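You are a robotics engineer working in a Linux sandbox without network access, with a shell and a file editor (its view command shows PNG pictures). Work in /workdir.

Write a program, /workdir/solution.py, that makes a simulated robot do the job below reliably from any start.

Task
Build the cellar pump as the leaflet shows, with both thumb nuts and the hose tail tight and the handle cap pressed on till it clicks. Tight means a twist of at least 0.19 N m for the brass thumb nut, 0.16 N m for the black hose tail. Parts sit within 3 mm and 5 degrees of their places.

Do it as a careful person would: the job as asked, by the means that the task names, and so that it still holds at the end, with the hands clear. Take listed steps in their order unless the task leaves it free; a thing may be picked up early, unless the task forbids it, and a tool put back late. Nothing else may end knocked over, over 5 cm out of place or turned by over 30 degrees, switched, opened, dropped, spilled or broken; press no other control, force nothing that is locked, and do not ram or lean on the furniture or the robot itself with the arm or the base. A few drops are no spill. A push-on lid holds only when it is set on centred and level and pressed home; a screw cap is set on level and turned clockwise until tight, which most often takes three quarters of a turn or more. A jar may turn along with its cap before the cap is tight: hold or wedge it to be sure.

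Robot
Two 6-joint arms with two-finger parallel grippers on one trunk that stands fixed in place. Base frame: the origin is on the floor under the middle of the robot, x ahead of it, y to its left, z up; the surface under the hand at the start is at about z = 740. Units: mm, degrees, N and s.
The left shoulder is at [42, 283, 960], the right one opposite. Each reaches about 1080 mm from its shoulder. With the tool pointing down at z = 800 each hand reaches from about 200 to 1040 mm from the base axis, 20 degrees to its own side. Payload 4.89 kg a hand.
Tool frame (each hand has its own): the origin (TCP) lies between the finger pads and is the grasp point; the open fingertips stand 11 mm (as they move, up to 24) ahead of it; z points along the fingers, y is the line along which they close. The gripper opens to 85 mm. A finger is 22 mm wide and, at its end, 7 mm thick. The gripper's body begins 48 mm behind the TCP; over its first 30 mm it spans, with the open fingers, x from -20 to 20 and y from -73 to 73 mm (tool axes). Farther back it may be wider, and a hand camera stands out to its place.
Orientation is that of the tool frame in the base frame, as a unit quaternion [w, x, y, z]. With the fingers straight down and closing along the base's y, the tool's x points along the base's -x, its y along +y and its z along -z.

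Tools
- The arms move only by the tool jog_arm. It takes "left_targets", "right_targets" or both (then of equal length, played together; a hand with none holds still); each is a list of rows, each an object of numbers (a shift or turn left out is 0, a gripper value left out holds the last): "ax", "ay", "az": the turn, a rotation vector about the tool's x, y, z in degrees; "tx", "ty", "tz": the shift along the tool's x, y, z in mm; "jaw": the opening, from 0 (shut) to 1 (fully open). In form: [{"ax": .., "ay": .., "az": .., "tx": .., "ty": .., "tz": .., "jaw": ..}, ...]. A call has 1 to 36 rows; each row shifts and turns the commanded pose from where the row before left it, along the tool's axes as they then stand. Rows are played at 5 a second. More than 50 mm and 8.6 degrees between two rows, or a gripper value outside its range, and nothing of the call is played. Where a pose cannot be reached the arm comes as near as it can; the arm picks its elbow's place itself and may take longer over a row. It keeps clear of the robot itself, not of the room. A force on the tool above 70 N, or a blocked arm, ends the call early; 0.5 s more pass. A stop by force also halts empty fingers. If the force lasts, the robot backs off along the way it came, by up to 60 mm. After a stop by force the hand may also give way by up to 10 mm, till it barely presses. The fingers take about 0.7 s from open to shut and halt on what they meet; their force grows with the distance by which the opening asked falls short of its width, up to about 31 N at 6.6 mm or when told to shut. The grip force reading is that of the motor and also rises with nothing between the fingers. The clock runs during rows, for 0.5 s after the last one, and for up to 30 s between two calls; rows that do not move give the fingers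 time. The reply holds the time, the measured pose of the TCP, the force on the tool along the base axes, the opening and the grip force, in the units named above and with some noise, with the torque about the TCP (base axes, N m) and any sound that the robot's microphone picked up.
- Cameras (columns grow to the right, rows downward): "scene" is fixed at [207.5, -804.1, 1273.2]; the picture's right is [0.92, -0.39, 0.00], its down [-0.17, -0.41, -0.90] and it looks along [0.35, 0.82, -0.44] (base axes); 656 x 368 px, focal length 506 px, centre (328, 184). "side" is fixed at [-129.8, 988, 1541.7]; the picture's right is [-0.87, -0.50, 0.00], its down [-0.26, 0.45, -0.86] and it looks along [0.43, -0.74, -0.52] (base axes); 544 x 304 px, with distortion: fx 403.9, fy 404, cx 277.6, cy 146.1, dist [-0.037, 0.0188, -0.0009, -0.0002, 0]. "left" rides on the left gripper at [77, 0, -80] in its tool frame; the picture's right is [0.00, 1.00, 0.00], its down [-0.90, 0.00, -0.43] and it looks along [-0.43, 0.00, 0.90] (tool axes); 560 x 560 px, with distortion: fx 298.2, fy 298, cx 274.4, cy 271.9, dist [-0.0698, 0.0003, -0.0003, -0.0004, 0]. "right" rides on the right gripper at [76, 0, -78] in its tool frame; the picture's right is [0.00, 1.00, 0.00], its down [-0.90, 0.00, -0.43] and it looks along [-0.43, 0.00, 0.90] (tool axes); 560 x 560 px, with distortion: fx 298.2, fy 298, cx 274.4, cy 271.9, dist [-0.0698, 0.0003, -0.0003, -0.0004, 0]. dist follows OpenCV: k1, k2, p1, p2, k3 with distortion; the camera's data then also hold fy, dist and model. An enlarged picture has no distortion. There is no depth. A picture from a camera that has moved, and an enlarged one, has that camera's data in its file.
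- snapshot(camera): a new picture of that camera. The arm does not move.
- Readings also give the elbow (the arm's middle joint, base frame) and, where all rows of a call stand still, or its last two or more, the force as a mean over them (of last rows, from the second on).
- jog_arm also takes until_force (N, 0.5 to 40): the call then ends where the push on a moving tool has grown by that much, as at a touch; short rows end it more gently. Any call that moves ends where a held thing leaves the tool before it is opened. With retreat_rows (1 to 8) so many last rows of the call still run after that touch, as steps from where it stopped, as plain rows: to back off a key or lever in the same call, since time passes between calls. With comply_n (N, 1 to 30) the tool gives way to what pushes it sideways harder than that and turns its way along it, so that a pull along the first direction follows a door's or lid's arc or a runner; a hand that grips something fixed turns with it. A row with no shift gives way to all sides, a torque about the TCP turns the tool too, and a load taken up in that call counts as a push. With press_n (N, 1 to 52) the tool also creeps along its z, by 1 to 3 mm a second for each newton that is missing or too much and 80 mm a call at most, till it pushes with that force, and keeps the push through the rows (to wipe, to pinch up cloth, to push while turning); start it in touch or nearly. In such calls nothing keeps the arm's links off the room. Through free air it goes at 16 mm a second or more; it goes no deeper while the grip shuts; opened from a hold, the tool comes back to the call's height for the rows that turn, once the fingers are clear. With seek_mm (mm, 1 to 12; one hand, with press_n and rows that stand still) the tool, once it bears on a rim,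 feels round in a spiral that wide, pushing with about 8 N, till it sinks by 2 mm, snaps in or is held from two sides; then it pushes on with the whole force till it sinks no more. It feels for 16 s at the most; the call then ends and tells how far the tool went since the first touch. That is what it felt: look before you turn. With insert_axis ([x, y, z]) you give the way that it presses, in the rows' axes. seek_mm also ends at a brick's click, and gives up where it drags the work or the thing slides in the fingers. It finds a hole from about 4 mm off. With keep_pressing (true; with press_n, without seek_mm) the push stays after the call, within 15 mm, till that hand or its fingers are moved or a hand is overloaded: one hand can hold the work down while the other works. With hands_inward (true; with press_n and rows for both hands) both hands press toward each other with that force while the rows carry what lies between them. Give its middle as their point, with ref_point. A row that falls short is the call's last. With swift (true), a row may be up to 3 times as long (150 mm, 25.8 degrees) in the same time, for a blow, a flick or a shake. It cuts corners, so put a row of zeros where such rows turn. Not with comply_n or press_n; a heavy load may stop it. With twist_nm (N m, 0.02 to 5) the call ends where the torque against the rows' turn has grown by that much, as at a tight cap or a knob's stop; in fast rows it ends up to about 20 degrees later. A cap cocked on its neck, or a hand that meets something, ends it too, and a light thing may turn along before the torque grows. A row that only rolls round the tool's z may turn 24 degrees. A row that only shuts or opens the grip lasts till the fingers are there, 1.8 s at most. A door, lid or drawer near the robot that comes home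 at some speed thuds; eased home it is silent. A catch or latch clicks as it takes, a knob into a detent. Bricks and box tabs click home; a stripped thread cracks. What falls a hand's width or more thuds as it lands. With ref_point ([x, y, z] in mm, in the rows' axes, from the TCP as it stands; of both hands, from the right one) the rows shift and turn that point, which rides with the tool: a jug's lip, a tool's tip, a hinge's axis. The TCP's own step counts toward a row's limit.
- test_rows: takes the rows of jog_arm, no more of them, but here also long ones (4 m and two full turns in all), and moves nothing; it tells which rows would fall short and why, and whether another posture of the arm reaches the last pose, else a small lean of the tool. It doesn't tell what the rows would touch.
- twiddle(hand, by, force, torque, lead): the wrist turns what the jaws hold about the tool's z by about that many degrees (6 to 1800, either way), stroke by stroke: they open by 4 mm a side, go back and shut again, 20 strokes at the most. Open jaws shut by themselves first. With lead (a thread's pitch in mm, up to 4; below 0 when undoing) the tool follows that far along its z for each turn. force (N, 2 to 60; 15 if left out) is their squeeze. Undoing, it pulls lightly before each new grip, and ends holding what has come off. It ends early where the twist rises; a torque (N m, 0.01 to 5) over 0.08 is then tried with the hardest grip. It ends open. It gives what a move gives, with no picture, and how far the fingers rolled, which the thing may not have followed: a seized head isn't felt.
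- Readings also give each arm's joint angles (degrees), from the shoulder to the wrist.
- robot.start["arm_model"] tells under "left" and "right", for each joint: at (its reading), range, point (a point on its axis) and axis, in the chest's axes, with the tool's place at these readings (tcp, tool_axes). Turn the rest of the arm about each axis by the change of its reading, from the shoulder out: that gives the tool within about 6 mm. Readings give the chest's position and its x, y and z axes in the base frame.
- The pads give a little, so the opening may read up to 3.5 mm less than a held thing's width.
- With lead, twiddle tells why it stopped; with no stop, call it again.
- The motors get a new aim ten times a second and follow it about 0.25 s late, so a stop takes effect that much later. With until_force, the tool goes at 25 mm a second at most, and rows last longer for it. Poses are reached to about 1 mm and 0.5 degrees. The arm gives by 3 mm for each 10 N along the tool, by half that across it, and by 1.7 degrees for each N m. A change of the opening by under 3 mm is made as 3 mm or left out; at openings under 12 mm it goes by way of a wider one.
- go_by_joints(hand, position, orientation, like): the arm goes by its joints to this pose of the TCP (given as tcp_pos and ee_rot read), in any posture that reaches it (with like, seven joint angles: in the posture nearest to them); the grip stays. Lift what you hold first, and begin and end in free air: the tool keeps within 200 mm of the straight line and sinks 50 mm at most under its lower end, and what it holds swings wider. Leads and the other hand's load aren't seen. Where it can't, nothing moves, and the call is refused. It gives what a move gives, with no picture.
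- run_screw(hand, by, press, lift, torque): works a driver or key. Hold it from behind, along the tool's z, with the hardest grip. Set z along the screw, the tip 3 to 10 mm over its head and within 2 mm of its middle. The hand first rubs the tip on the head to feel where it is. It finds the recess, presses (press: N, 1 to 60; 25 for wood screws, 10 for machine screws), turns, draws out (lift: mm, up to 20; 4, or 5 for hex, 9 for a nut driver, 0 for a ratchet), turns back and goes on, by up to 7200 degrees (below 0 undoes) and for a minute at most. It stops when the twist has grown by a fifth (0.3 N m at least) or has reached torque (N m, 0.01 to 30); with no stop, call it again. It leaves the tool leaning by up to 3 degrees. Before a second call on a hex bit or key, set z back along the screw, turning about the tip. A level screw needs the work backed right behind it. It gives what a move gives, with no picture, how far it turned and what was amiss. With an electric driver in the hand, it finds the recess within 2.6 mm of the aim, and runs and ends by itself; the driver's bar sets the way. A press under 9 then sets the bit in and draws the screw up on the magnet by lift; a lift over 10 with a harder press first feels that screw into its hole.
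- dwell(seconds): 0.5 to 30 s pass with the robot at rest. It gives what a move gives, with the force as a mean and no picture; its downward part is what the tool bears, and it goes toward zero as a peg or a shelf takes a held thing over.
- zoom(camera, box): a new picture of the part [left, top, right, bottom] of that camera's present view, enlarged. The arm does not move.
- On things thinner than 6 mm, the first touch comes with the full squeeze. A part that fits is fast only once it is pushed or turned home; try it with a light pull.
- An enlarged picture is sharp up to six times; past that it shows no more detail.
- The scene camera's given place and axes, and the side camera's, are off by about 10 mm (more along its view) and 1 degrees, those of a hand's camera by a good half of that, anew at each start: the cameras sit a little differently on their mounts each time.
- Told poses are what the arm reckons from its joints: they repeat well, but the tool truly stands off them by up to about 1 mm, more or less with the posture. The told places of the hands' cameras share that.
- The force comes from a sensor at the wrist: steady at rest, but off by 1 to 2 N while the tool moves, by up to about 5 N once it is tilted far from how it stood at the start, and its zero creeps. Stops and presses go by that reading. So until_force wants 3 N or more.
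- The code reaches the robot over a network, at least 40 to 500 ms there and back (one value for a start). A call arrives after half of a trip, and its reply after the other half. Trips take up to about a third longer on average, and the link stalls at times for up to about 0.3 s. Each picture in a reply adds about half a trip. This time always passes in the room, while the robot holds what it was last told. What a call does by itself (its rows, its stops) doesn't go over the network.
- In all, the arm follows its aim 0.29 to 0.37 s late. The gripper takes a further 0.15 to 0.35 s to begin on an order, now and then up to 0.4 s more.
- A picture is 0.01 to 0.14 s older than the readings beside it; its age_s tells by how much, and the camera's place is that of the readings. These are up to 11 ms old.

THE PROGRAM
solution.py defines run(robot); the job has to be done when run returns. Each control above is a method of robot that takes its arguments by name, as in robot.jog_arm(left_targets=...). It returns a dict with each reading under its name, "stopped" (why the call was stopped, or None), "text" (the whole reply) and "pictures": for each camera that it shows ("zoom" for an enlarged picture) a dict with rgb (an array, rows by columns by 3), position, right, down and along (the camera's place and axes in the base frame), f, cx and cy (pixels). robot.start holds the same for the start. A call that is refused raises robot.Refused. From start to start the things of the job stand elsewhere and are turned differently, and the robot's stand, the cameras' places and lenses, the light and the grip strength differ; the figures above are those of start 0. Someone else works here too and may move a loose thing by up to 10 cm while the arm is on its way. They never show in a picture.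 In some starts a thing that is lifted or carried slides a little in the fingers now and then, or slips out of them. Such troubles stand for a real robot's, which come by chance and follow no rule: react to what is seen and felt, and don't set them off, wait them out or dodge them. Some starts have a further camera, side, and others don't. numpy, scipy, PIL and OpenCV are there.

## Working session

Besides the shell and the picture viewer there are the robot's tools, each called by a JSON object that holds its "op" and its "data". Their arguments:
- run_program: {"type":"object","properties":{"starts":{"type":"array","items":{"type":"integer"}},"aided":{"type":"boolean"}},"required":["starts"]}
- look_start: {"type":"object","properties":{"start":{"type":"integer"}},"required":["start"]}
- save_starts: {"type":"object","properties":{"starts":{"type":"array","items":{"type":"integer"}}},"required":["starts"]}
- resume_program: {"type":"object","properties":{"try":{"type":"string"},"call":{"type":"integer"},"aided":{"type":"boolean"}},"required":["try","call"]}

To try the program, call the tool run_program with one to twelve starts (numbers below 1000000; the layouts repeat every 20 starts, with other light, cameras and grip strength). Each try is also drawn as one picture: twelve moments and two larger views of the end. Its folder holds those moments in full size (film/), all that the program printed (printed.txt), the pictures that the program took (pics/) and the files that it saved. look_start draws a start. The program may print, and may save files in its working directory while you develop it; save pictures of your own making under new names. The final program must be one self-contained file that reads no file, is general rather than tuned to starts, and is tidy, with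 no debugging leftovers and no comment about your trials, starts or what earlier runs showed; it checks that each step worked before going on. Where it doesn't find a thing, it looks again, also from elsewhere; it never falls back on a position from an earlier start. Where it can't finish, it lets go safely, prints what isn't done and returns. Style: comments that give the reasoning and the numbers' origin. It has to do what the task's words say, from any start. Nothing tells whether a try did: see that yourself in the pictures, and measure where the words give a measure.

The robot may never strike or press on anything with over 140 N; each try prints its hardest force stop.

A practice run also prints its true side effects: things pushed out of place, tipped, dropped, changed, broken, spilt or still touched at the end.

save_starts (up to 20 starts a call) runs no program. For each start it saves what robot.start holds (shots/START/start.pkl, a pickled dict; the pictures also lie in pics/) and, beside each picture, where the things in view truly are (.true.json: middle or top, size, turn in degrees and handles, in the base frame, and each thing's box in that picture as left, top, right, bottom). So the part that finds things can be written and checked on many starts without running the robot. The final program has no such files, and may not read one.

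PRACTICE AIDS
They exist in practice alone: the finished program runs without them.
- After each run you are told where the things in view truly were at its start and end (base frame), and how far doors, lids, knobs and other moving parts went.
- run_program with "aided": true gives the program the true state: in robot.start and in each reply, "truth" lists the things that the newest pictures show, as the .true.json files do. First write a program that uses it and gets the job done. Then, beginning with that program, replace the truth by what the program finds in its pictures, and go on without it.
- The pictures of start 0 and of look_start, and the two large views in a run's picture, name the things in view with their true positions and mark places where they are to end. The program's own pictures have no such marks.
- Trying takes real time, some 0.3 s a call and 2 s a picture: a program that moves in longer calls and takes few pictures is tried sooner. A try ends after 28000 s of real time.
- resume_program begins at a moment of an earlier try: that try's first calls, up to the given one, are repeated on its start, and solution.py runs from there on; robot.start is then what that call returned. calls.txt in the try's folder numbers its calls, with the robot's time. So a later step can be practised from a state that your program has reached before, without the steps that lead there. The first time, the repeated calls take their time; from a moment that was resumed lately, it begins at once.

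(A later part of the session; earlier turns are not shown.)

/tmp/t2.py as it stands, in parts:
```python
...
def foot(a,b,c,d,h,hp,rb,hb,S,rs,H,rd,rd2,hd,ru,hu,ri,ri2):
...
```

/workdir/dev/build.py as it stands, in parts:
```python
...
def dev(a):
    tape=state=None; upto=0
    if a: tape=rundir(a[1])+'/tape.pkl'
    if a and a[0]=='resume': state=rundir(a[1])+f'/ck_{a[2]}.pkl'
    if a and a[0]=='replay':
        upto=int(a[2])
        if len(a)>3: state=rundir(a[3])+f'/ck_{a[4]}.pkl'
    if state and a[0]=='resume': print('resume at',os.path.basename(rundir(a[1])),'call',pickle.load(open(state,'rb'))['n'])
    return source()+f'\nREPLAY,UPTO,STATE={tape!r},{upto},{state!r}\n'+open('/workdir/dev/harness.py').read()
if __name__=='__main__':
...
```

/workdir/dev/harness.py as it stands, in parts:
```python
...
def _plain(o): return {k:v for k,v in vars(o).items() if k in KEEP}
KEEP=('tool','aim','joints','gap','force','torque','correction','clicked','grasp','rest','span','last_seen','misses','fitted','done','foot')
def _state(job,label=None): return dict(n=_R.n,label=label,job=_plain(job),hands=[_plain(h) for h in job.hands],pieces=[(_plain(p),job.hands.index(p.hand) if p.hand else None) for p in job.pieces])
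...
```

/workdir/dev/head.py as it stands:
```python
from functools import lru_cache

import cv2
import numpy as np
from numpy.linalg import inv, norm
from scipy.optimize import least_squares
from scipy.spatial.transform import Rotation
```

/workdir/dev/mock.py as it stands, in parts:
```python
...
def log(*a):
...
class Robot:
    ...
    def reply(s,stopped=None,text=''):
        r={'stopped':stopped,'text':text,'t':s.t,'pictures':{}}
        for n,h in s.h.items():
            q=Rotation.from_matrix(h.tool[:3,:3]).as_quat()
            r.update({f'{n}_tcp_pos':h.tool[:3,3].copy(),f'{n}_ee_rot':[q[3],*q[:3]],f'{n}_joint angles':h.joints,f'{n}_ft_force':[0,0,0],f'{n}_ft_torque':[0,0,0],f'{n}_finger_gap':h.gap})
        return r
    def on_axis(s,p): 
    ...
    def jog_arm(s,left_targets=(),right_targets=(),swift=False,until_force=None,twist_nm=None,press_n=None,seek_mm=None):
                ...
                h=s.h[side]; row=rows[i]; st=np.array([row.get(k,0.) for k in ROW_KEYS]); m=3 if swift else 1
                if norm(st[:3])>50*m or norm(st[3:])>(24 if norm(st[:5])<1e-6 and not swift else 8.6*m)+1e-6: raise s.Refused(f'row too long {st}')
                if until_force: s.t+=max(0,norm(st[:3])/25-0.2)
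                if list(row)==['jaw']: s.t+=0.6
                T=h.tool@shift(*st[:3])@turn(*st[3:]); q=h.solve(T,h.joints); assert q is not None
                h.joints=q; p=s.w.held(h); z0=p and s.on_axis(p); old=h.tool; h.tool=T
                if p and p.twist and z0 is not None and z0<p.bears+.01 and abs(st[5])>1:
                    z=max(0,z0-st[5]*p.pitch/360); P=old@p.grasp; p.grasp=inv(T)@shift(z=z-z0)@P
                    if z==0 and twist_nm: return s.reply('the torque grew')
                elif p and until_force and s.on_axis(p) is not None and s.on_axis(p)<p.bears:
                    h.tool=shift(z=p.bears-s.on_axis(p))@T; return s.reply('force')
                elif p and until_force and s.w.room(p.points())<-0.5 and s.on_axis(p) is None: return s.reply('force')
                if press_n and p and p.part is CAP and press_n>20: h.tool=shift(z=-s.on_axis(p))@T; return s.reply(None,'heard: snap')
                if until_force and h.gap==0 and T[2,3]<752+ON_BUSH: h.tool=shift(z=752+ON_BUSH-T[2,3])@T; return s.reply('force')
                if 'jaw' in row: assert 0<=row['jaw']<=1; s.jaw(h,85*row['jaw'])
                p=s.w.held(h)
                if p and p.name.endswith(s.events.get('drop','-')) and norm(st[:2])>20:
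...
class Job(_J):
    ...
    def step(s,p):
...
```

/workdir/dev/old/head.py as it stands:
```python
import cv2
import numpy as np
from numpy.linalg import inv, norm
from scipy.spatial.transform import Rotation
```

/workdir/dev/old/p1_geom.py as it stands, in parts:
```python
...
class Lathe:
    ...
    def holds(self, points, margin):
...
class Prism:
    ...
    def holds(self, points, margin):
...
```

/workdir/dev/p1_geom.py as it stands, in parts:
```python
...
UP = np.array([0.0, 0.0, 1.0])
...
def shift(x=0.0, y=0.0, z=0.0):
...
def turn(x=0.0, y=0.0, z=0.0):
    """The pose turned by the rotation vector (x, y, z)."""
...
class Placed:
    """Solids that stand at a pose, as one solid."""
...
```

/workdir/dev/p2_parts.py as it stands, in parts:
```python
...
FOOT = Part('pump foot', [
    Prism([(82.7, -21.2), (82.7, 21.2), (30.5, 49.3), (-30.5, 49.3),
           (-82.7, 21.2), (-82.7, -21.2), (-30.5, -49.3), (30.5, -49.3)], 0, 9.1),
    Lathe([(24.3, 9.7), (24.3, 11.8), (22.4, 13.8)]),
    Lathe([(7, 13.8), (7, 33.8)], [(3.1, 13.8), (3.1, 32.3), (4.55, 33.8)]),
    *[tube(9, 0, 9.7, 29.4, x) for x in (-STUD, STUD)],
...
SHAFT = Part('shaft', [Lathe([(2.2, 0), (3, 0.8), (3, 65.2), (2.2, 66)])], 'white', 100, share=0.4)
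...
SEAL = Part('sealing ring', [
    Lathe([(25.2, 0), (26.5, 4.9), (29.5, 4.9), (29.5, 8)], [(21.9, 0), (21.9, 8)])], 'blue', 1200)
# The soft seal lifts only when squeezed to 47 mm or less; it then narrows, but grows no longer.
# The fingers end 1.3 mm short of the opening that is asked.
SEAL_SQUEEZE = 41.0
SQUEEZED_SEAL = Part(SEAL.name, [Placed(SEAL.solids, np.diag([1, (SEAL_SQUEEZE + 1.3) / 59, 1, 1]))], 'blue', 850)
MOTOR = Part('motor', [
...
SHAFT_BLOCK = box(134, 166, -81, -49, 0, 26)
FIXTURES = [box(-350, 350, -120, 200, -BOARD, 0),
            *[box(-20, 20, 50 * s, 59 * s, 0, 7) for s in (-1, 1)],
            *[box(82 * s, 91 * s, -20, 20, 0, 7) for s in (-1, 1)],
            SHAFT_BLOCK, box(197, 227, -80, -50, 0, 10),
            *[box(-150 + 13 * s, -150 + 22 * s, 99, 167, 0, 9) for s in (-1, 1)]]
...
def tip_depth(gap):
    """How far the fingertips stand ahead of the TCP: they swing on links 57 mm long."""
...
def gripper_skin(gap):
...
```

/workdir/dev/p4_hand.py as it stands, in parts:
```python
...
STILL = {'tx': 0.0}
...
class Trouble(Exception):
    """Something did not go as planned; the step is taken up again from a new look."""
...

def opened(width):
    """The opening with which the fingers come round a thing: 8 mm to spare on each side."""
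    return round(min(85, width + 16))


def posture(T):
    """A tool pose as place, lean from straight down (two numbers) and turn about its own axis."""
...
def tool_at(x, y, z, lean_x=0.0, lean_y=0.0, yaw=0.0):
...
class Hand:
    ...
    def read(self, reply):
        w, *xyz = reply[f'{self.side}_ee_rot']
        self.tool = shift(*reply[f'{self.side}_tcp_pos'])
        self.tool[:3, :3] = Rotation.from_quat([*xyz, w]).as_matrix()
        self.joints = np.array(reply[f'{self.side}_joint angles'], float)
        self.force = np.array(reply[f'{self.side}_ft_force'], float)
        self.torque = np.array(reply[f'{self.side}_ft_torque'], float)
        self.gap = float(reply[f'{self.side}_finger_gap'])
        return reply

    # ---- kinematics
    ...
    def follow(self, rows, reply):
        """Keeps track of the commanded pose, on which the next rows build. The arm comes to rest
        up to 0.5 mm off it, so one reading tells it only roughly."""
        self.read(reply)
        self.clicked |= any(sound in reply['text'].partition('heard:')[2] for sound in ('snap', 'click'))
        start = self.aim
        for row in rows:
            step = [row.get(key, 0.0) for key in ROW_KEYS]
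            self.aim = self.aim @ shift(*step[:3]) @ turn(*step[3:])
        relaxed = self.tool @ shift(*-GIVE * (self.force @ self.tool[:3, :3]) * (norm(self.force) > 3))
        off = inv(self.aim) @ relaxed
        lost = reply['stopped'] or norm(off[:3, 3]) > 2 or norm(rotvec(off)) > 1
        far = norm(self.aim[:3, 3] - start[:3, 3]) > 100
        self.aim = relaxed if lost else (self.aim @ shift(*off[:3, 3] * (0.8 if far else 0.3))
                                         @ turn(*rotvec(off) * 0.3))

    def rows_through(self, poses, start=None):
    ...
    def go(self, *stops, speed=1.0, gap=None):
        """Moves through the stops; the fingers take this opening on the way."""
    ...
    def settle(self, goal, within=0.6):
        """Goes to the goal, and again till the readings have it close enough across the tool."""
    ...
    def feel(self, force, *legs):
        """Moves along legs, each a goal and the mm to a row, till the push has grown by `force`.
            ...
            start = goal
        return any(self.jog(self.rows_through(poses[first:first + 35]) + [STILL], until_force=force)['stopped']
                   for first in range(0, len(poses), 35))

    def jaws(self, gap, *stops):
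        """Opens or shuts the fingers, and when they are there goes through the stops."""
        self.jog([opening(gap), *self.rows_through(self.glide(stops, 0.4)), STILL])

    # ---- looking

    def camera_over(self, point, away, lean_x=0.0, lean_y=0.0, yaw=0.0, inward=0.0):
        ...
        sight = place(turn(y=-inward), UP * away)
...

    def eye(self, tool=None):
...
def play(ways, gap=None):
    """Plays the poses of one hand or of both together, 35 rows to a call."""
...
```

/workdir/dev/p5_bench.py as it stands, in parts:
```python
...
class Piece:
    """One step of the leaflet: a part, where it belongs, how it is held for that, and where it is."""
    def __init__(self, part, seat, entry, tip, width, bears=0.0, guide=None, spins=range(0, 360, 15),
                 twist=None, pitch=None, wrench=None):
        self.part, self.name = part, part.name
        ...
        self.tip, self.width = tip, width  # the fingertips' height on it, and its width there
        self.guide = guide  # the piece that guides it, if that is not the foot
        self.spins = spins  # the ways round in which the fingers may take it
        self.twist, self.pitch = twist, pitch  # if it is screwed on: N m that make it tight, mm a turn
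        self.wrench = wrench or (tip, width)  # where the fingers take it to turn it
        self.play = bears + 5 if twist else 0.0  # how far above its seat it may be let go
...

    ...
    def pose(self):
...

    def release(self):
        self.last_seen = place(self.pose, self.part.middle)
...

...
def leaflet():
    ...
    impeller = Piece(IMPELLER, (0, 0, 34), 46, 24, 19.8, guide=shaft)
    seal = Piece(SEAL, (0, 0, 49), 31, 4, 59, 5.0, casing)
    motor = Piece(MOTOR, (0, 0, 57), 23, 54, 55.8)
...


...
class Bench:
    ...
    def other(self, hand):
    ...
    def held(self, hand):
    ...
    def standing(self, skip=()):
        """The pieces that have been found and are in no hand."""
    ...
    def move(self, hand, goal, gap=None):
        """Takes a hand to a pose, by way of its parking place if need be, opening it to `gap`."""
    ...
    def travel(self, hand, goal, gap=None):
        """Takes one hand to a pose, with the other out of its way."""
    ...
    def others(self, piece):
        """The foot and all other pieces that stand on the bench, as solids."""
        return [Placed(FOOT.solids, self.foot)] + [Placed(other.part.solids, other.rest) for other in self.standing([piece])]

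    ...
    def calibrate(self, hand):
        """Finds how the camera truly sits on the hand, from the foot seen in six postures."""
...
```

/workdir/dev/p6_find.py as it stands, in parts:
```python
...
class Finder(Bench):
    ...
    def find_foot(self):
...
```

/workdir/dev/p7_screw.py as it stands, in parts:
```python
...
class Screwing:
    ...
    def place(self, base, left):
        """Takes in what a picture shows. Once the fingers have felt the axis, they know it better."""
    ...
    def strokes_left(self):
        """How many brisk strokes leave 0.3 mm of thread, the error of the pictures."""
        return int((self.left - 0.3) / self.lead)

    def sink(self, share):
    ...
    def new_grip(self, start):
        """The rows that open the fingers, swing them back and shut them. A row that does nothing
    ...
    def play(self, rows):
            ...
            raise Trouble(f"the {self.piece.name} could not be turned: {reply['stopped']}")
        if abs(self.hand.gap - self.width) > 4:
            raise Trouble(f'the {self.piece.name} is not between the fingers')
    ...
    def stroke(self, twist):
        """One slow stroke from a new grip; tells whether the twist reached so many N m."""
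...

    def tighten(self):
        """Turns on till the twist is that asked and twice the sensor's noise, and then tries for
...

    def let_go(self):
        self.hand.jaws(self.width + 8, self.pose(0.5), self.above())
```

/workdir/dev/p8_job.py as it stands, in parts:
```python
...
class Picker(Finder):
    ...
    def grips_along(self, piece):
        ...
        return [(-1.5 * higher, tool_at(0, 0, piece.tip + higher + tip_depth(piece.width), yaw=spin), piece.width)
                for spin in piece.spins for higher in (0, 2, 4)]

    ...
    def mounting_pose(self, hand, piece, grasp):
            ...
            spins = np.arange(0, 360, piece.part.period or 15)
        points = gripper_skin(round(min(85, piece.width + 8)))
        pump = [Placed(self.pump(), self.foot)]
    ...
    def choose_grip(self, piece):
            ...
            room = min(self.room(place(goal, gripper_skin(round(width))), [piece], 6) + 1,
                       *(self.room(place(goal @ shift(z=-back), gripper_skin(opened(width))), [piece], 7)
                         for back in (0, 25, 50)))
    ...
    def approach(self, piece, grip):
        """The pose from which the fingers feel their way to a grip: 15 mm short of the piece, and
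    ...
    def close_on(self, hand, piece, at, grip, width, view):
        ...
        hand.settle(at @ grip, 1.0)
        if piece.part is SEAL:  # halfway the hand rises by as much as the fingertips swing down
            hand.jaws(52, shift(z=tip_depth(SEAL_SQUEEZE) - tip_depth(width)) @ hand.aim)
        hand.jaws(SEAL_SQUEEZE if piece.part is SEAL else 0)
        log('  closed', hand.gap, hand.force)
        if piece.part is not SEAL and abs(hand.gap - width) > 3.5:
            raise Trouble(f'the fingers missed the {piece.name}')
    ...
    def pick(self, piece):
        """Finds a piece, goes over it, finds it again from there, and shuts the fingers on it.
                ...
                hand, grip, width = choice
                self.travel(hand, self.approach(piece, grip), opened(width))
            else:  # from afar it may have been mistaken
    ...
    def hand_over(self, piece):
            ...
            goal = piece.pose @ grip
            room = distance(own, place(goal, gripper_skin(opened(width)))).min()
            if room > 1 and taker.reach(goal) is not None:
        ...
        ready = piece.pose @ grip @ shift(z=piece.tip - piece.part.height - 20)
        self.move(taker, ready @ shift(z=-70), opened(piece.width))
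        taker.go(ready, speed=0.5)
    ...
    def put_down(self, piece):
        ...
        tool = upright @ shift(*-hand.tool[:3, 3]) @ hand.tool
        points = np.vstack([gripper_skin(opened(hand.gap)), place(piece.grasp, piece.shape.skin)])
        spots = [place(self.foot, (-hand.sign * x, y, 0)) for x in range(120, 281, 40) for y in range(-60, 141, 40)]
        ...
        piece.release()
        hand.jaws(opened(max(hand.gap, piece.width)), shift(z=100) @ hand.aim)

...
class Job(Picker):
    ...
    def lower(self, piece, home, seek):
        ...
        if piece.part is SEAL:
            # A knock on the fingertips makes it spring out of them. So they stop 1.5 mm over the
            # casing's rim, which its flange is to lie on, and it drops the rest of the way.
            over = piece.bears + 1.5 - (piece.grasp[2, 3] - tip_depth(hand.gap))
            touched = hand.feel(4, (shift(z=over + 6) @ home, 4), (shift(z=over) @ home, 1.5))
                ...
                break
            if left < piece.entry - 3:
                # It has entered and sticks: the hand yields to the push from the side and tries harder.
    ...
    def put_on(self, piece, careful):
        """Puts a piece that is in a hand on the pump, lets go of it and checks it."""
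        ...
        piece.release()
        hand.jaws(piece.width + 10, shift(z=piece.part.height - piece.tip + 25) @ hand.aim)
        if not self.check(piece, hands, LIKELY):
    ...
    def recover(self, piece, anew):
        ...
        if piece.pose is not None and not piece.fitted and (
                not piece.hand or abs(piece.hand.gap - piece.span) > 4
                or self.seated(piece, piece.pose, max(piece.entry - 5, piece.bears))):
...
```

```bash
cd /workdir/dev; mkdir -p old/v5; cp p*.py y_test.py mock.py old/v5/; python3 - <<'E'
import re
def sub(f,a,b,n=1):
    s=open(f).read(); assert s.count(a)>=1,(f,a); open(f,'w').write(s.replace(a,b) if n==0 else s.replace(a,b,n))
# hand: grip force, sounds
sub('p4_hand.py',"""        self.gap = float(reply[f'{self.side}_finger_gap'])
""","""        self.gap = float(reply[f'{self.side}_finger_gap'])
        self.squeeze = float(reply[f'{self.side}_gripper_force'])
""")
sub('p4_hand.py',"sound in reply['text'].partition('heard:')[2] for","sound in str(reply.get('heard')) for")
# seal grip
sub('p2_parts.py',"SEAL_SQUEEZE = 41.0","SEAL_SQUEEZE = 40.0")
sub('p2_parts.py',"# The fingers end 1.3 mm short of the opening that is asked.","# The fingers end about 1 mm short of the opening that is asked.")
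sub('p2_parts.py',"(SEAL_SQUEEZE + 1.3) / 59","(SEAL_SQUEEZE + 1) / 59")
sub('p5_bench.py',"seal = Piece(SEAL, (0, 0, 49), 31, 4, 59, 5.0, casing)","seal = Piece(SEAL, (0, 0, 49), 31, -0.5, SEAL_SQUEEZE, 5.0, casing, size=59)")
sub('p5_bench.py',"twist=None, pitch=None, wrench=None):","size=None, twist=None, pitch=None, wrench=None):")
sub('p5_bench.py',"""        self.guide = guide  #""","""        self.size = size or width  # its width there when the fingers do not squeeze it
        self.guide = guide  #""")
sub('p5_bench.py',"self.wrench = wrench or (tip, width)","self.wrench = wrench or (tip, self.size)")
sub('p5_bench.py',"""        \"\"\"The foot and all other pieces that stand on the bench, as solids.\"\"\"
        return [Placed(FOOT.solids, self.foot)] + [Placed(other.part.solids, other.rest) for other in self.standing([piece])]""",
"""        \"\"\"The foot, the blocks on the board and all other pieces that stand on the bench, as solids.\"\"\"
        return ([Placed(FOOT.solids + FIXTURES[1:], self.foot)]
                + [Placed(other.part.solids, other.rest) for other in self.standing([piece])])""")
sub('p8_job.py',"for spin in piece.spins for higher in (0, 2, 4)]","for spin in piece.spins for higher in (0, 1.5, 3, 4.5)]")
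sub('p8_job.py',"gripper_skin(round(min(85, piece.width + 8)))","gripper_skin(round(min(85, piece.size + 8)))")
sub('p8_job.py',"""gripper_skin(opened(width))), [piece], 7)""","""gripper_skin(piece.opened(width))), [piece], 7)""")
sub('p8_job.py',"""        if piece.part is SEAL:  # halfway the hand rises by as much as the fingertips swing down
            hand.jaws(52, shift(z=tip_depth(SEAL_SQUEEZE) - tip_depth(width)) @ hand.aim)
        hand.jaws(SEAL_SQUEEZE if piece.part is SEAL else 0)
        log('  closed', hand.gap, hand.force)
        if piece.part is not SEAL and abs(hand.gap - width) > 3.5:""","""        hand.jaws(SEAL_SQUEEZE if piece.part is SEAL else 0)
        log('  closed', hand.gap, hand.squeeze, hand.force, hand.tool[:3, 3])
        if not hand.holds(width):""")
sub('p8_job.py',"self.travel(hand, self.approach(piece, grip), opened(width))","self.travel(hand, self.approach(piece, grip), piece.opened(width))")
sub('p8_job.py',"gripper_skin(opened(width)))).min()","gripper_skin(piece.opened(width)))).min()")
sub('p8_job.py',"self.move(taker, ready @ shift(z=-70), opened(piece.width))","self.move(taker, ready @ shift(z=-70), piece.opened(piece.width))")
sub('p8_job.py',"gripper_skin(opened(hand.gap))","gripper_skin(piece.opened(hand.gap))")
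sub('p8_job.py',"hand.jaws(opened(max(hand.gap, piece.width)), shift(z=100) @ hand.aim)","hand.jaws(piece.opened(hand.gap), shift(z=100) @ hand.aim)")
sub('p4_hand.py','''def opened(width):
    """The opening with which the fingers come round a thing: 8 mm to spare on each side."""
    return round(min(85, width + 16))


''','')
sub('p5_bench.py','''    def release(self):''','''    def opened(self, width):
        """The opening with which the fingers come round it for a grip this wide: 8 mm to spare on each side."""
        return round(min(85, width + self.size - self.width + 16))

    def release(self):''')
sub('p4_hand.py','''    # ---- looking
''','''    def holds(self, width):
        """Whether there is a thing this wide between the fingers; even the soft seal takes 1 N."""
        return abs(self.gap - width) < 3.8 and self.squeeze > 0.45

    # ---- looking
''')
sub('p8_job.py',"not piece.hand or abs(piece.hand.gap - piece.span) > 4","not piece.hand or not piece.hand.holds(piece.span)")
sub('p8_job.py',"hand.jaws(piece.width + 10, shift(z=piece.part.height","hand.jaws(piece.size + 10, shift(z=piece.part.height")
sub('p8_job.py',"So they stop 1.5 mm over the","So they stop 2 mm over the")
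sub('p8_job.py',"over = piece.bears + 1.5 -","over = piece.bears + 2 -")
sub('p8_job.py',"if left < piece.entry - 3:","if left < piece.entry - 2:")
sub('p7_screw.py',"if abs(self.hand.gap - self.width) > 4:","if not self.hand.holds(self.width):")
# screwing
sub('p7_screw.py','''        """How many brisk strokes leave 0.3 mm of thread, the error of the pictures."""
        return int((self.left - 0.3) / self.lead)''','''        """How many brisk strokes the thread has room for. In one too many the fingers only slip."""
        return int(self.left / self.lead)''')
s=open('p7_screw.py').read()
a=s.index("    def tighten(self):"); b=s.index("    def let_go(self):")
s=s[:a]+'''    def draw_up(self, twist):
        """From a new grip, turns on by 5 degrees at a time till the twist at rest is so many N m,
        or for one stroke where the fingers slip before that. Gives the greatest twist."""
        self.play(self.new_grip(self.hand.aim) + [STILL])
        twists = []
        for share in np.arange(1, 16) / 15:
            self.play(self.hand.rows_through([self.pose(share)]) + [STILL] * 2)
            twists.append(self.hand.torque[2] - np.median(self.idle))
            if twists[-1] > twist:
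                break
        self.sink(share)
        log('  drawn up', np.array(twists), self.hand.force)
        return max(twists)

    def tighten(self):
        """Turns on till the twist is that asked and twice the sensor's noise. After such a stop
        the hand springs back and may undo the piece a little, so it is then drawn up with more."""
        tight = self.piece.twist
        if not any(self.stroke(tight + 0.03) and self.draw_up(tight + 0.08) > tight + 0.02 for _ in range(16)):
            raise Trouble(f'the {self.piece.name} does not get tight')

'''+s[b:]
open('p7_screw.py','w').write(s)
sub('harness.py',"KEEP=('tool','aim','joints','gap',","KEEP=('tool','aim','joints','gap','squeeze',")
sub('mock.py',"f'{n}_finger_gap':h.gap})","f'{n}_finger_gap':h.gap,f'{n}_gripper_force':20*bool(s.w.held(h))})")
sub('mock.py',"'text':text,","'text':text,'heard':text[7:],")
sub('mock.py',"f'{n}_ft_torque':[0,0,0]","f'{n}_ft_torque':[0,0,0.3*bool(s.w.held(h) and s.w.held(h).twist and s.on_axis(s.w.held(h)) is not None and s.on_axis(s.w.held(h))<1e-3 and getattr(s,'bound',None) is s.w.held(h))]")
sub('mock.py',"if z==0 and twist_nm: return","if z==0 and twist_nm: s.bound=p; return")
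E
cat > y_test.py <<'E'
NAMES={'strainer ring':'slotted strainer ring','casing':'yellow pump casing','shaft':'white ceramic shaft','impeller':'red impeller','sealing ring':'blue sealing ring','motor':'pump motor','thumb nut':'brass thumb nut','valve poppet':'green valve poppet','hose tail':'black hose tail','handle cap':'yellow handle cap'}
def things(r):
    t=r.get('truth',[]); return t['things'] if isinstance(t,dict) else t
def show(robot,name,tag=''):
    for t in things(robot.last):
        if t['name']==NAMES.get(name,name): log('   TRUTH',tag,{k:v for k,v in t.items() if k not in('box','size','name')}); return t
_Job=Job
class Job(_Job):
    def build(s):
        s.find_foot(); hand=s.hands[1]; s.calibrate(hand); seal=s.steps[4]
        s.hands[0].correction=np.eye(4)
        s.step(s.steps[0]); s.step(s.steps[1]); home=seal.rest; seat=s.foot@seal.seat
        rng=np.random.default_rng(int(s.foot[0,3]*100))
        for k,off in enumerate((0,0,1.5,2.5,3.5,0)):
            a=rng.uniform(0,360); s.off=place(turn(z=a),[off,0,0]); log('==== cycle',k,s.off)
            try:
                s.pick(seal); show(s.robot,seal.name,'gripped'); s.put_on(seal,False)
            except Trouble as e: log('TROUBLE',e)
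            if seal.hand: hand.jaws(75,shift(z=60)@hand.aim); seal.release()
            t=show(s.robot,seal.name,'RESULT')
            if t and norm(np.array(t['centre'])-place(seat,seal.part.middle))<15 and t['tilt']>3:
                for yaw in (0,90):
                    top=tool_at(*place(seat,UP*(8+tip_depth(44))),yaw=yaw)
                    hand.go(shift(z=25)@top,gap=44); hand.feel(8,(shift(z=10)@top,5),(shift(z=-2)@top,1.5)); log('press',hand.tool[2,3]-top[2,3],hand.force)
                    hand.go(shift(z=25)@top); t=show(s.robot,seal.name,f'PRESSED {yaw}')
                    if t['tilt']<3: break
                if t['tilt']>3:
                    for yaw in (90,0):
                        low=tool_at(*place(seat,UP*(5.7+tip_depth(55))),yaw=yaw)
                        hand.go(shift(z=25)@low,gap=80); hand.feel(6,(low,3)); hand.jaws(55); hand.jaws(75,shift(z=25)@low); t=show(s.robot,seal.name,f'CENTRED {yaw}')
            t=show(s.robot,seal.name); c=np.array(t['centre'])
            if norm(c-place(seat,seal.part.middle))<15:
                # back to the rails by its wall
                g=tool_at(c[0],c[1]+24.5,seat[2,3]+5.7+tip_depth(10))
                hand.go(shift(z=30)@g,gap=24); hand.feel(6,(g,4)); hand.jaws(0); log('wall',hand.gap,hand.squeeze)
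                up=shift(z=60)@g; back=shift(*home[:3,3]-np.r_[c[:2],seat[2,3]])@g
                hand.go(up,speed=.4); show(s.robot,seal.name,'lifted')
                hand.go(shift(z=100)@back,speed=.6); hand.go(shift(z=15)@back,speed=.6); hand.feel(5,(shift(z=-1)@back,3)); hand.jaws(22,shift(z=80)@back)
                t=show(s.robot,seal.name,'back'); c=np.array(t['centre'])
            seal.fitted=False; seal.last_seen=None; seal.rest=shift(*c-UP*4)
    def align(s,piece,hands):
        home=_Job.align(s,piece,hands)
        if piece.part is SEAL and norm(s.off):
            home=shift(*s.off)@home; piece.hand.settle(shift(z=piece.entry+5)@home,.45)
        return home
    def choose_grip(s,piece):
        hands=s.hands; c=None
        try: s.hands=hands[1:]; c=_Job.choose_grip(s,piece)
        finally: s.hands=hands
        return c
    def watch(s,hand,points): return [hand]
    def measure_held(s,piece,*a):
        try: _Job.measure_held(s,piece,*a)
        finally: log('   believed',place(piece.pose,piece.part.middle),piece.hand.squeeze); show(s.robot,piece.name)
ATTEMPTS=3
E
timeout 500 python3 mock.py 0 v | grep -E "grip|closed|layout|built|With|  t |drawn"
```

```text
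== layout 0
73   grip left [471.08 187.01 777.82   0.     0.     1.  ] merit 14.58 of 96
85   closed 57.86 20.0 [0. 0. 0.] [471.01 186.92 777.91]
98   grip left [624.5  288.59 772.77   0.     0.    24.  ] merit 14.84 of 16
109   closed 71.77 20.0 [0. 0. 0.] [624.58 288.57 772.59]
With the shaft: no grip on the shaft was found.
With the shaft: no grip on the shaft was found.
With the shaft: no grip on the shaft was found.
With the shaft: no grip on the shaft was found.
With the shaft: no grip on the shaft was found.
With the shaft: no grip on the shaft was found.
   t 241 [34, 28] calls 81 cpu 57 {'grip': (5.0, 109), 'bones/10': (36.1, 66), 'gripF': (14.2, 97), 'load': (30.0, 87)} [0.0, 0.0, None, None, None, None, None, None, None, None, None]
```

```bash
cd /workdir/dev; python3 - <<'E'
def sub(f,a,b,n=1):
    s=open(f).read(); assert s.count(a)>=1,(f,a); open(f,'w').write(s.replace(a,b) if n==0 else s.replace(a,b,n))
sub('p5_bench.py',"""        \"\"\"The foot, the blocks on the board and all other pieces that stand on the bench, as solids.\"\"\"
        return ([Placed(FOOT.solids + FIXTURES[1:], self.foot)]""","""        \"\"\"The foot, the shaft's block and all other pieces that stand on the bench, as solids.\"\"\"
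        return ([Placed(FOOT.solids + [SHAFT_BLOCK] * (piece.part is not SHAFT), self.foot)]""")
E
timeout 500 python3 mock.py 0,5 v | grep -E "grip|closed|layout|built|With|  t |drawn"
```

```text
== layout 0
73   grip left [471.08 187.01 777.82   0.     0.     1.  ] merit 14.58 of 96
85   closed 57.86 20.0 [0. 0. 0.] [471.01 186.92 777.91]
98   grip left [624.5  288.59 772.77   0.     0.    24.  ] merit 14.84 of 16
109   closed 71.77 20.0 [0. 0. 0.] [624.58 288.57 772.59]
126   grip right [ 494.96 -144.96  822.61    0.      0.     -0.  ] merit 16.72 of 192
138   closed 5.43 20.0 [0. 0. 0.] [ 495.07 -145.05  822.74]
154   grip right [ 579.89 -154.91  799.83    0.      0.     -0.  ] merit 16.76 of 192
166   closed 19.8 20.0 [0. 0. 0.] [ 580.08 -155.06  799.94]
180   grip left [692.92 155.14 783.27   0.     0.   -90.  ] merit 7.0 of 192
194   closed 40.0 20.0 [0. 0. 0.] [693.06 155.06 782.82]
206   grip right [ 737.16 -294.04  825.87    0.      0.      7.  ] merit 16.87 of 96
218   closed 55.78 20.0 [0. 0. 0.] [ 736.89 -293.88  825.78]
231   grip left [662.03   5.94 781.04   0.     0.    36.  ] merit 11.28 of 160
244   closed 25.51 20.0 [0. 0. 0.] [662.14   5.89 781.08]
353   grip right [ 603.12 -214.97  781.18    0.      0.     -7.  ] merit 14.95 of 96
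365   closed 25.53 20.0 [0. 0. 0.] [ 602.97 -214.86  781.14]
479   drawn up [0.3] [0. 0. 0.]
502   drawn up [0.3] [0. 0. 0.]
507   grip right [ 398.96 -223.19  781.64    0.      0.     -5.  ] merit 16.85 of 96
518   closed 10.0 20.0 [0. 0. 0.] [ 399.   -222.88  781.69]
530   grip right [ 499.34 -290.08  786.24   10.61   -9.13   49.31] merit 21.76 of 104
539   closed 39.15 20.0 [0. 0. 0.] [ 499.42 -290.12  786.26]
555   closed 21.9 20.0 [0. 0. 0.] [440.17  49.89 978.44]
638   drawn up [0.3] [0. 0. 0.]
644   grip right [ 694.94 -110.13  794.5     0.      0.    -90.  ] merit 14.95 of 16
655   closed 7.8 20.0 [0. 0. 0.] [ 694.9  -109.75  794.52]
The pump is built.
   t 674 [34, 28, 28, 27, 26, 25, 122, 130, 24, 23, 114, 28] calls 171 cpu 15 {'grip': (1.9, 194), 'bones/10': (30.6, 152), 'gripF': (14.2, 97), 'load': (23.4, 565), 'hands': (10.2, 552)} [0.0, 0.0, 0.0, 0.0, 0.0, 0.0, 0.0, 0.0, 0.0, 0.0, 0.0]
== layout 5
73   grip left [471.67 212.   771.87   0.   -17.   -17.  ] merit 11.79 of 192
86   closed 57.94 20.0 [0. 0. 0.] [471.69 211.97 771.8 ]
100   grip left [631.84 360.01 772.77   0.     0.   -36.  ] merit 14.65 of 16
111   closed 71.77 20.0 [0. 0. 0.] [631.93 359.93 772.69]
127   grip right [544.97 -95.13 822.61   0.     0.    -0.  ] merit 16.72 of 192
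138   closed 5.43 20.0 [0. 0. 0.] [545.01 -94.91 822.37]
154   grip left [770.84  93.17 799.99   0.     0.    -3.  ] merit 15.05 of 192
167   closed 19.63 20.0 [0. 0. 0.] [771.12  93.   800.03]
182   grip left [743.04 205.19 783.08   0.     0.   -90.  ] merit 6.55 of 148
192   closed 40.0 20.0 [0. 0. 0.] [743.05 205.09 783.18]
205   grip right [ 641.98 -326.79  819.95   15.      0.      6.  ] merit 15.4 of 96
217   closed 55.8 20.0 [0. 0. 0.] [ 642.13 -326.68  819.79]
230   grip left [741.03 266.09 781.19   0.     0.    35.  ] merit 14.48 of 96
243   closed 25.46 20.0 [0. 0. 0.] [740.94 266.05 781.16]
351   grip left [651.15 165.   781.     0.     0.     5.  ] merit 14.08 of 104
361   closed 25.51 20.0 [0. 0. 0.] [651.06 165.09 781.34]
478   drawn up [0.3] [0. 0. 0.]
504   drawn up [0.3] [0. 0. 0.]
510   grip right [ 572.14 -130.    793.47    0.      0.    -34.  ] merit 16.29 of 72
521   closed 10.0 20.0 [0. 0. 0.] [ 572.04 -130.11  793.64]
532   grip right [ 469.51 -276.26  779.28    2.33   -6.6  -160.58] merit 17.21 of 76
543   closed 39.15 20.0 [0. 0. 0.] [ 469.61 -276.32  779.2 ]
557   closed 21.9 20.0 [0. 0. 0.] [489.72 103.69 974.33]
639   drawn up [0.3] [0. 0. 0.]
644   grip right [ 709.95 -167.98  794.6     0.      0.    -17.  ] merit 16.65 of 8
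655   closed 7.8 20.0 [0. 0. 0.] [ 709.98 -167.96  794.74]
The pump is built.
   t 673 [35, 27, 28, 27, 23, 25, 121, 131, 27, 23, 111, 26] calls 171 cpu 15 {'grip': (1.9, 192), 'bones/10': (30.2, 153), 'gripF': (13.4, 98), 'load': (23.4, 567), 'hands': (11.6, 555)} [0.0, 0.0, 0.0, 0.0, 0.0, 0.0, 0.0, 0.0, 0.0, 0.0, 0.0]
```

```bash
cd /workdir; python3 dev/build.py
```

```text
1989 lines
```

{"op": "run_program", "data": {"starts": [1,2,11,16], "aided": true}}

```text
start 1: the program ran to its end; ended at 215 s after 91 calls; force stops 0; side effects: none; picture: runs/019_start1/film.png
truly, at the start (base frame, mm): slotted strainer ring middle [456.0, 123.0, 762.0], turned -9.0 degrees; yellow pump casing middle [632.0, 223.0, 774.0], turned 28.0 degrees; white ceramic shaft middle [495.0, -245.0, 785.0], turned -90.0 degrees; red impeller middle [584.0, -298.0, 773.0], turned 30.0 degrees; blue sealing ring middle [693.0, 55.0, 765.0], turned -90.0 degrees; pump motor middle [727.0, -399.0, 796.0], turned 23.0 degrees; green valve poppet middle [491.0, -439.0, 766.0], turned 11.0 degrees; brass thumb nut middle [746.0, -9.0, 760.0], turned -96.0 degrees; brass thumb nut middle [668.0, -37.0, 760.0], turned -17.0 degrees; black hose tail middle [504.0, -367.0, 769.0], turned -77.0 degrees; yellow handle cap middle [724.0, -284.0, 774.0], turned 0.0 degrees; pump foot middle [560.0, -95.0, 791.0], turned -90.0 degrees; pump work board middle [600.0, -95.0, 759.0], turned -90.0 degrees; pump leaflet middle [872.0, -95.0, 873.0], turned -90.0 degrees
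truly, at the end (base frame, mm): slotted strainer ring middle [561.0, -95.0, 772.0], turned 20.0 degrees; yellow pump casing middle [537.0, -94.0, 804.0], turned -90.0 degrees; white ceramic shaft middle [495.0, -245.0, 785.0], turned -90.0 degrees; red impeller middle [584.0, -298.0, 773.0], turned 30.0 degrees; blue sealing ring middle [560.0, -95.0, 805.0], turned 94.0 degrees; pump motor middle [727.0, -399.0, 796.0], turned 23.0 degrees; green valve poppet middle [491.0, -439.0, 766.0], turned 11.0 degrees; brass thumb nut middle [746.0, -9.0, 760.0], turned -96.0 degrees; brass thumb nut middle [668.0, -37.0, 760.0], turned -17.0 degrees; black hose tail middle [499.0, -368.0, 769.0], turned -121.0 degrees; yellow handle cap middle [724.0, -284.0, 774.0], turned 0.0 degrees
Stopped, as an arm was stopped: stopped in row 3 (left hand): the held thing left the tool; the commanded pose is now the measured one. Not done: shaft, impeller, sealing ring, motor, thumb nut, thumb nut, valve poppet, hose tail, handle cap
sim 215 cpu 45 calls 91

start 2: the program ran to its end; ended at 210 s after 83 calls; force stops 0; side effects: none; picture: runs/019_start2/film.png
truly, at the start (base frame, mm): slotted strainer ring middle [533.0, 219.0, 762.0], turned -26.0 degrees; yellow pump casing middle [567.0, 365.0, 774.0], turned 147.0 degrees; white ceramic shaft middle [495.0, -95.0, 785.0], turned -90.0 degrees; red impeller middle [580.0, -105.0, 773.0], turned -90.0 degrees; blue sealing ring middle [693.0, 205.0, 765.0], turned -90.0 degrees; pump motor middle [687.0, -274.0, 796.0], turned -44.0 degrees; green valve poppet middle [442.0, -229.0, 766.0], turned -31.0 degrees; brass thumb nut middle [720.0, 126.0, 760.0], turned 17.0 degrees; brass thumb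 nut middle [675.0, 67.0, 760.0], turned 12.0 degrees; black hose tail middle [539.0, -289.0, 767.0], turned -135.0 degrees; yellow handle cap middle [707.0, -13.0, 774.0], turned 63.0 degrees; pump foot middle [560.0, 55.0, 791.0], turned -90.0 degrees; pump work board middle [600.0, 55.0, 759.0], turned -90.0 degrees; pump leaflet middle [872.0, 55.0, 873.0], turned -90.0 degrees
truly, at the end (base frame, mm): slotted strainer ring middle [560.0, 55.0, 772.0], turned 4.0 degrees; yellow pump casing middle [536.0, 55.0, 804.0], turned -90.0 degrees; white ceramic shaft middle [495.0, -95.0, 785.0], turned -90.0 degrees; red impeller middle [580.0, -105.0, 773.0], turned -90.0 degrees; blue sealing ring middle [560.0, 55.0, 805.0], turned 180.0 degrees; pump motor middle [687.0, -274.0, 796.0], turned -44.0 degrees; green valve poppet middle [442.0, -229.0, 766.0], turned -31.0 degrees; brass thumb nut middle [720.0, 126.0, 760.0], turned 16.0 degrees; brass thumb nut middle [675.0, 67.0, 760.0], turned 12.0 degrees; black hose tail middle [538.0, -288.0, 767.0], turned -140.0 degrees; yellow handle cap middle [707.0, -13.0, 774.0], turned 63.0 degrees
With the casing: an arm was stopped: stopped in row 7 (left hand): the held thing left the tool; the commanded pose is now the measured one.
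Stopped, as an arm was stopped: stopped in row 3 (left hand): the held thing left the tool; the commanded pose is now the measured one. Not done: shaft, impeller, sealing ring, motor, thumb nut, thumb nut, valve poppet, hose tail, handle cap
sim 210 cpu 68 calls 83

start 11: the program ran to its end; ended at 198 s after 72 calls; force stops 0; side effects: none; picture: runs/019_start11/film.png
truly, at the start (base frame, mm): slotted strainer ring middle [431.0, 133.0, 759.0], turned 139.0 degrees; yellow pump casing middle [595.0, 296.0, 774.0], turned -73.0 degrees; white ceramic shaft middle [495.0, -195.0, 785.0], turned -90.0 degrees; red impeller middle [581.0, -267.0, 773.0], turned -50.0 degrees; blue sealing ring middle [693.0, 105.0, 765.0], turned -90.0 degrees; pump motor middle [685.0, -317.0, 796.0], turned -87.0 degrees; green valve poppet middle [486.0, -235.0, 766.0], turned 83.0 degrees; brass thumb nut middle [582.0, 83.0, 760.0], turned 162.0 degrees; brass thumb nut middle [691.0, -8.0, 760.0], turned 119.0 degrees; black hose tail middle [488.0, -463.0, 757.0], turned -128.0 degrees; yellow handle cap middle [667.0, -136.0, 774.0], turned 88.0 degrees; pump foot middle [560.0, -45.0, 791.0], turned -90.0 degrees; pump work board middle [600.0, -45.0, 759.0], turned -90.0 degrees; pump leaflet middle [872.0, -45.0, 873.0], turned -90.0 degrees
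truly, at the end (base frame, mm): slotted strainer ring middle [561.0, -45.0, 772.0], turned 172.0 degrees; yellow pump casing middle [536.0, -44.0, 804.0], turned -90.0 degrees; white ceramic shaft middle [495.0, -195.0, 785.0], turned -90.0 degrees; red impeller middle [581.0, -267.0, 773.0], turned -50.0 degrees; blue sealing ring middle [559.0, -44.0, 805.0], turned -179.0 degrees; pump motor middle [685.0, -317.0, 796.0], turned -87.0 degrees; green valve poppet middle [486.0, -235.0, 766.0], turned 83.0 degrees; brass thumb nut middle [582.0, 83.0, 760.0], turned 162.0 degrees; brass thumb nut middle [691.0, -8.0, 760.0], turned 119.0 degrees; black hose tail middle [488.0, -463.0, 757.0], turned -128.0 degrees; yellow handle cap middle [667.0, -136.0, 774.0], turned 88.0 degrees
Stopped, as an arm was stopped: stopped in row 3 (left hand): the held thing left the tool; the commanded pose is now the measured one. Not done: shaft, impeller, sealing ring, motor, thumb nut, thumb nut, valve poppet, hose tail, handle cap
sim 198 cpu 43 calls 72

start 16: the program ran to its end; ended at 184 s after 69 calls; force stops 0; side effects: none; picture: runs/019_start16/film.png
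truly, at the start (base frame, mm): slotted strainer ring middle [582.0, 120.0, 760.0], turned -161.0 degrees; yellow pump casing middle [715.0, 241.0, 774.0], turned 74.0 degrees; white ceramic shaft middle [645.0, -195.0, 785.0], turned -90.0 degrees; red impeller middle [790.0, -234.0, 773.0], turned 84.0 degrees; blue sealing ring middle [843.0, 105.0, 765.0], turned -90.0 degrees; pump motor middle [833.0, -344.0, 796.0], turned 147.0 degrees; green valve poppet middle [609.0, -311.0, 766.0], turned -25.0 degrees; brass thumb nut middle [802.0, 31.0, 760.0], turned 6.0 degrees; brass thumb nut middle [802.0, -136.0, 760.0], turned -71.0 degrees; black hose tail middle [691.0, -388.0, 769.0], turned 163.0 degrees; yellow handle cap middle [872.0, -220.0, 774.0], turned -115.0 degrees; pump foot middle [710.0, -45.0, 791.0], turned -90.0 degrees; pump work board middle [750.0, -45.0, 759.0], turned -90.0 degrees
truly, at the end (base frame, mm): slotted strainer ring middle [710.0, -45.0, 772.0], turned -132.0 degrees; yellow pump casing middle [686.0, -45.0, 804.0], turned -90.0 degrees; white ceramic shaft middle [645.0, -195.0, 785.0], turned -90.0 degrees; red impeller middle [790.0, -234.0, 773.0], turned 84.0 degrees; blue sealing ring middle [710.0, -45.0, 805.0], turned 178.0 degrees; pump motor middle [833.0, -344.0, 796.0], turned 147.0 degrees; green valve poppet middle [609.0, -311.0, 766.0], turned -25.0 degrees; brass thumb nut middle [802.0, 31.0, 760.0], turned 6.0 degrees; brass thumb nut middle [802.0, -136.0, 760.0], turned -71.0 degrees; black hose tail middle [596.0, -460.0, 757.0], turned 176.0 degrees; yellow handle cap middle [872.0, -220.0, 774.0], turned -115.0 degrees
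Stopped, as an arm was stopped: stopped in row 3 (left hand): the held thing left the tool; the commanded pose is now the measured one. Not done: shaft, impeller, sealing ring, motor, thumb nut, thumb nut, valve poppet, hose tail, handle cap
sim 184 cpu 46 calls 69
```

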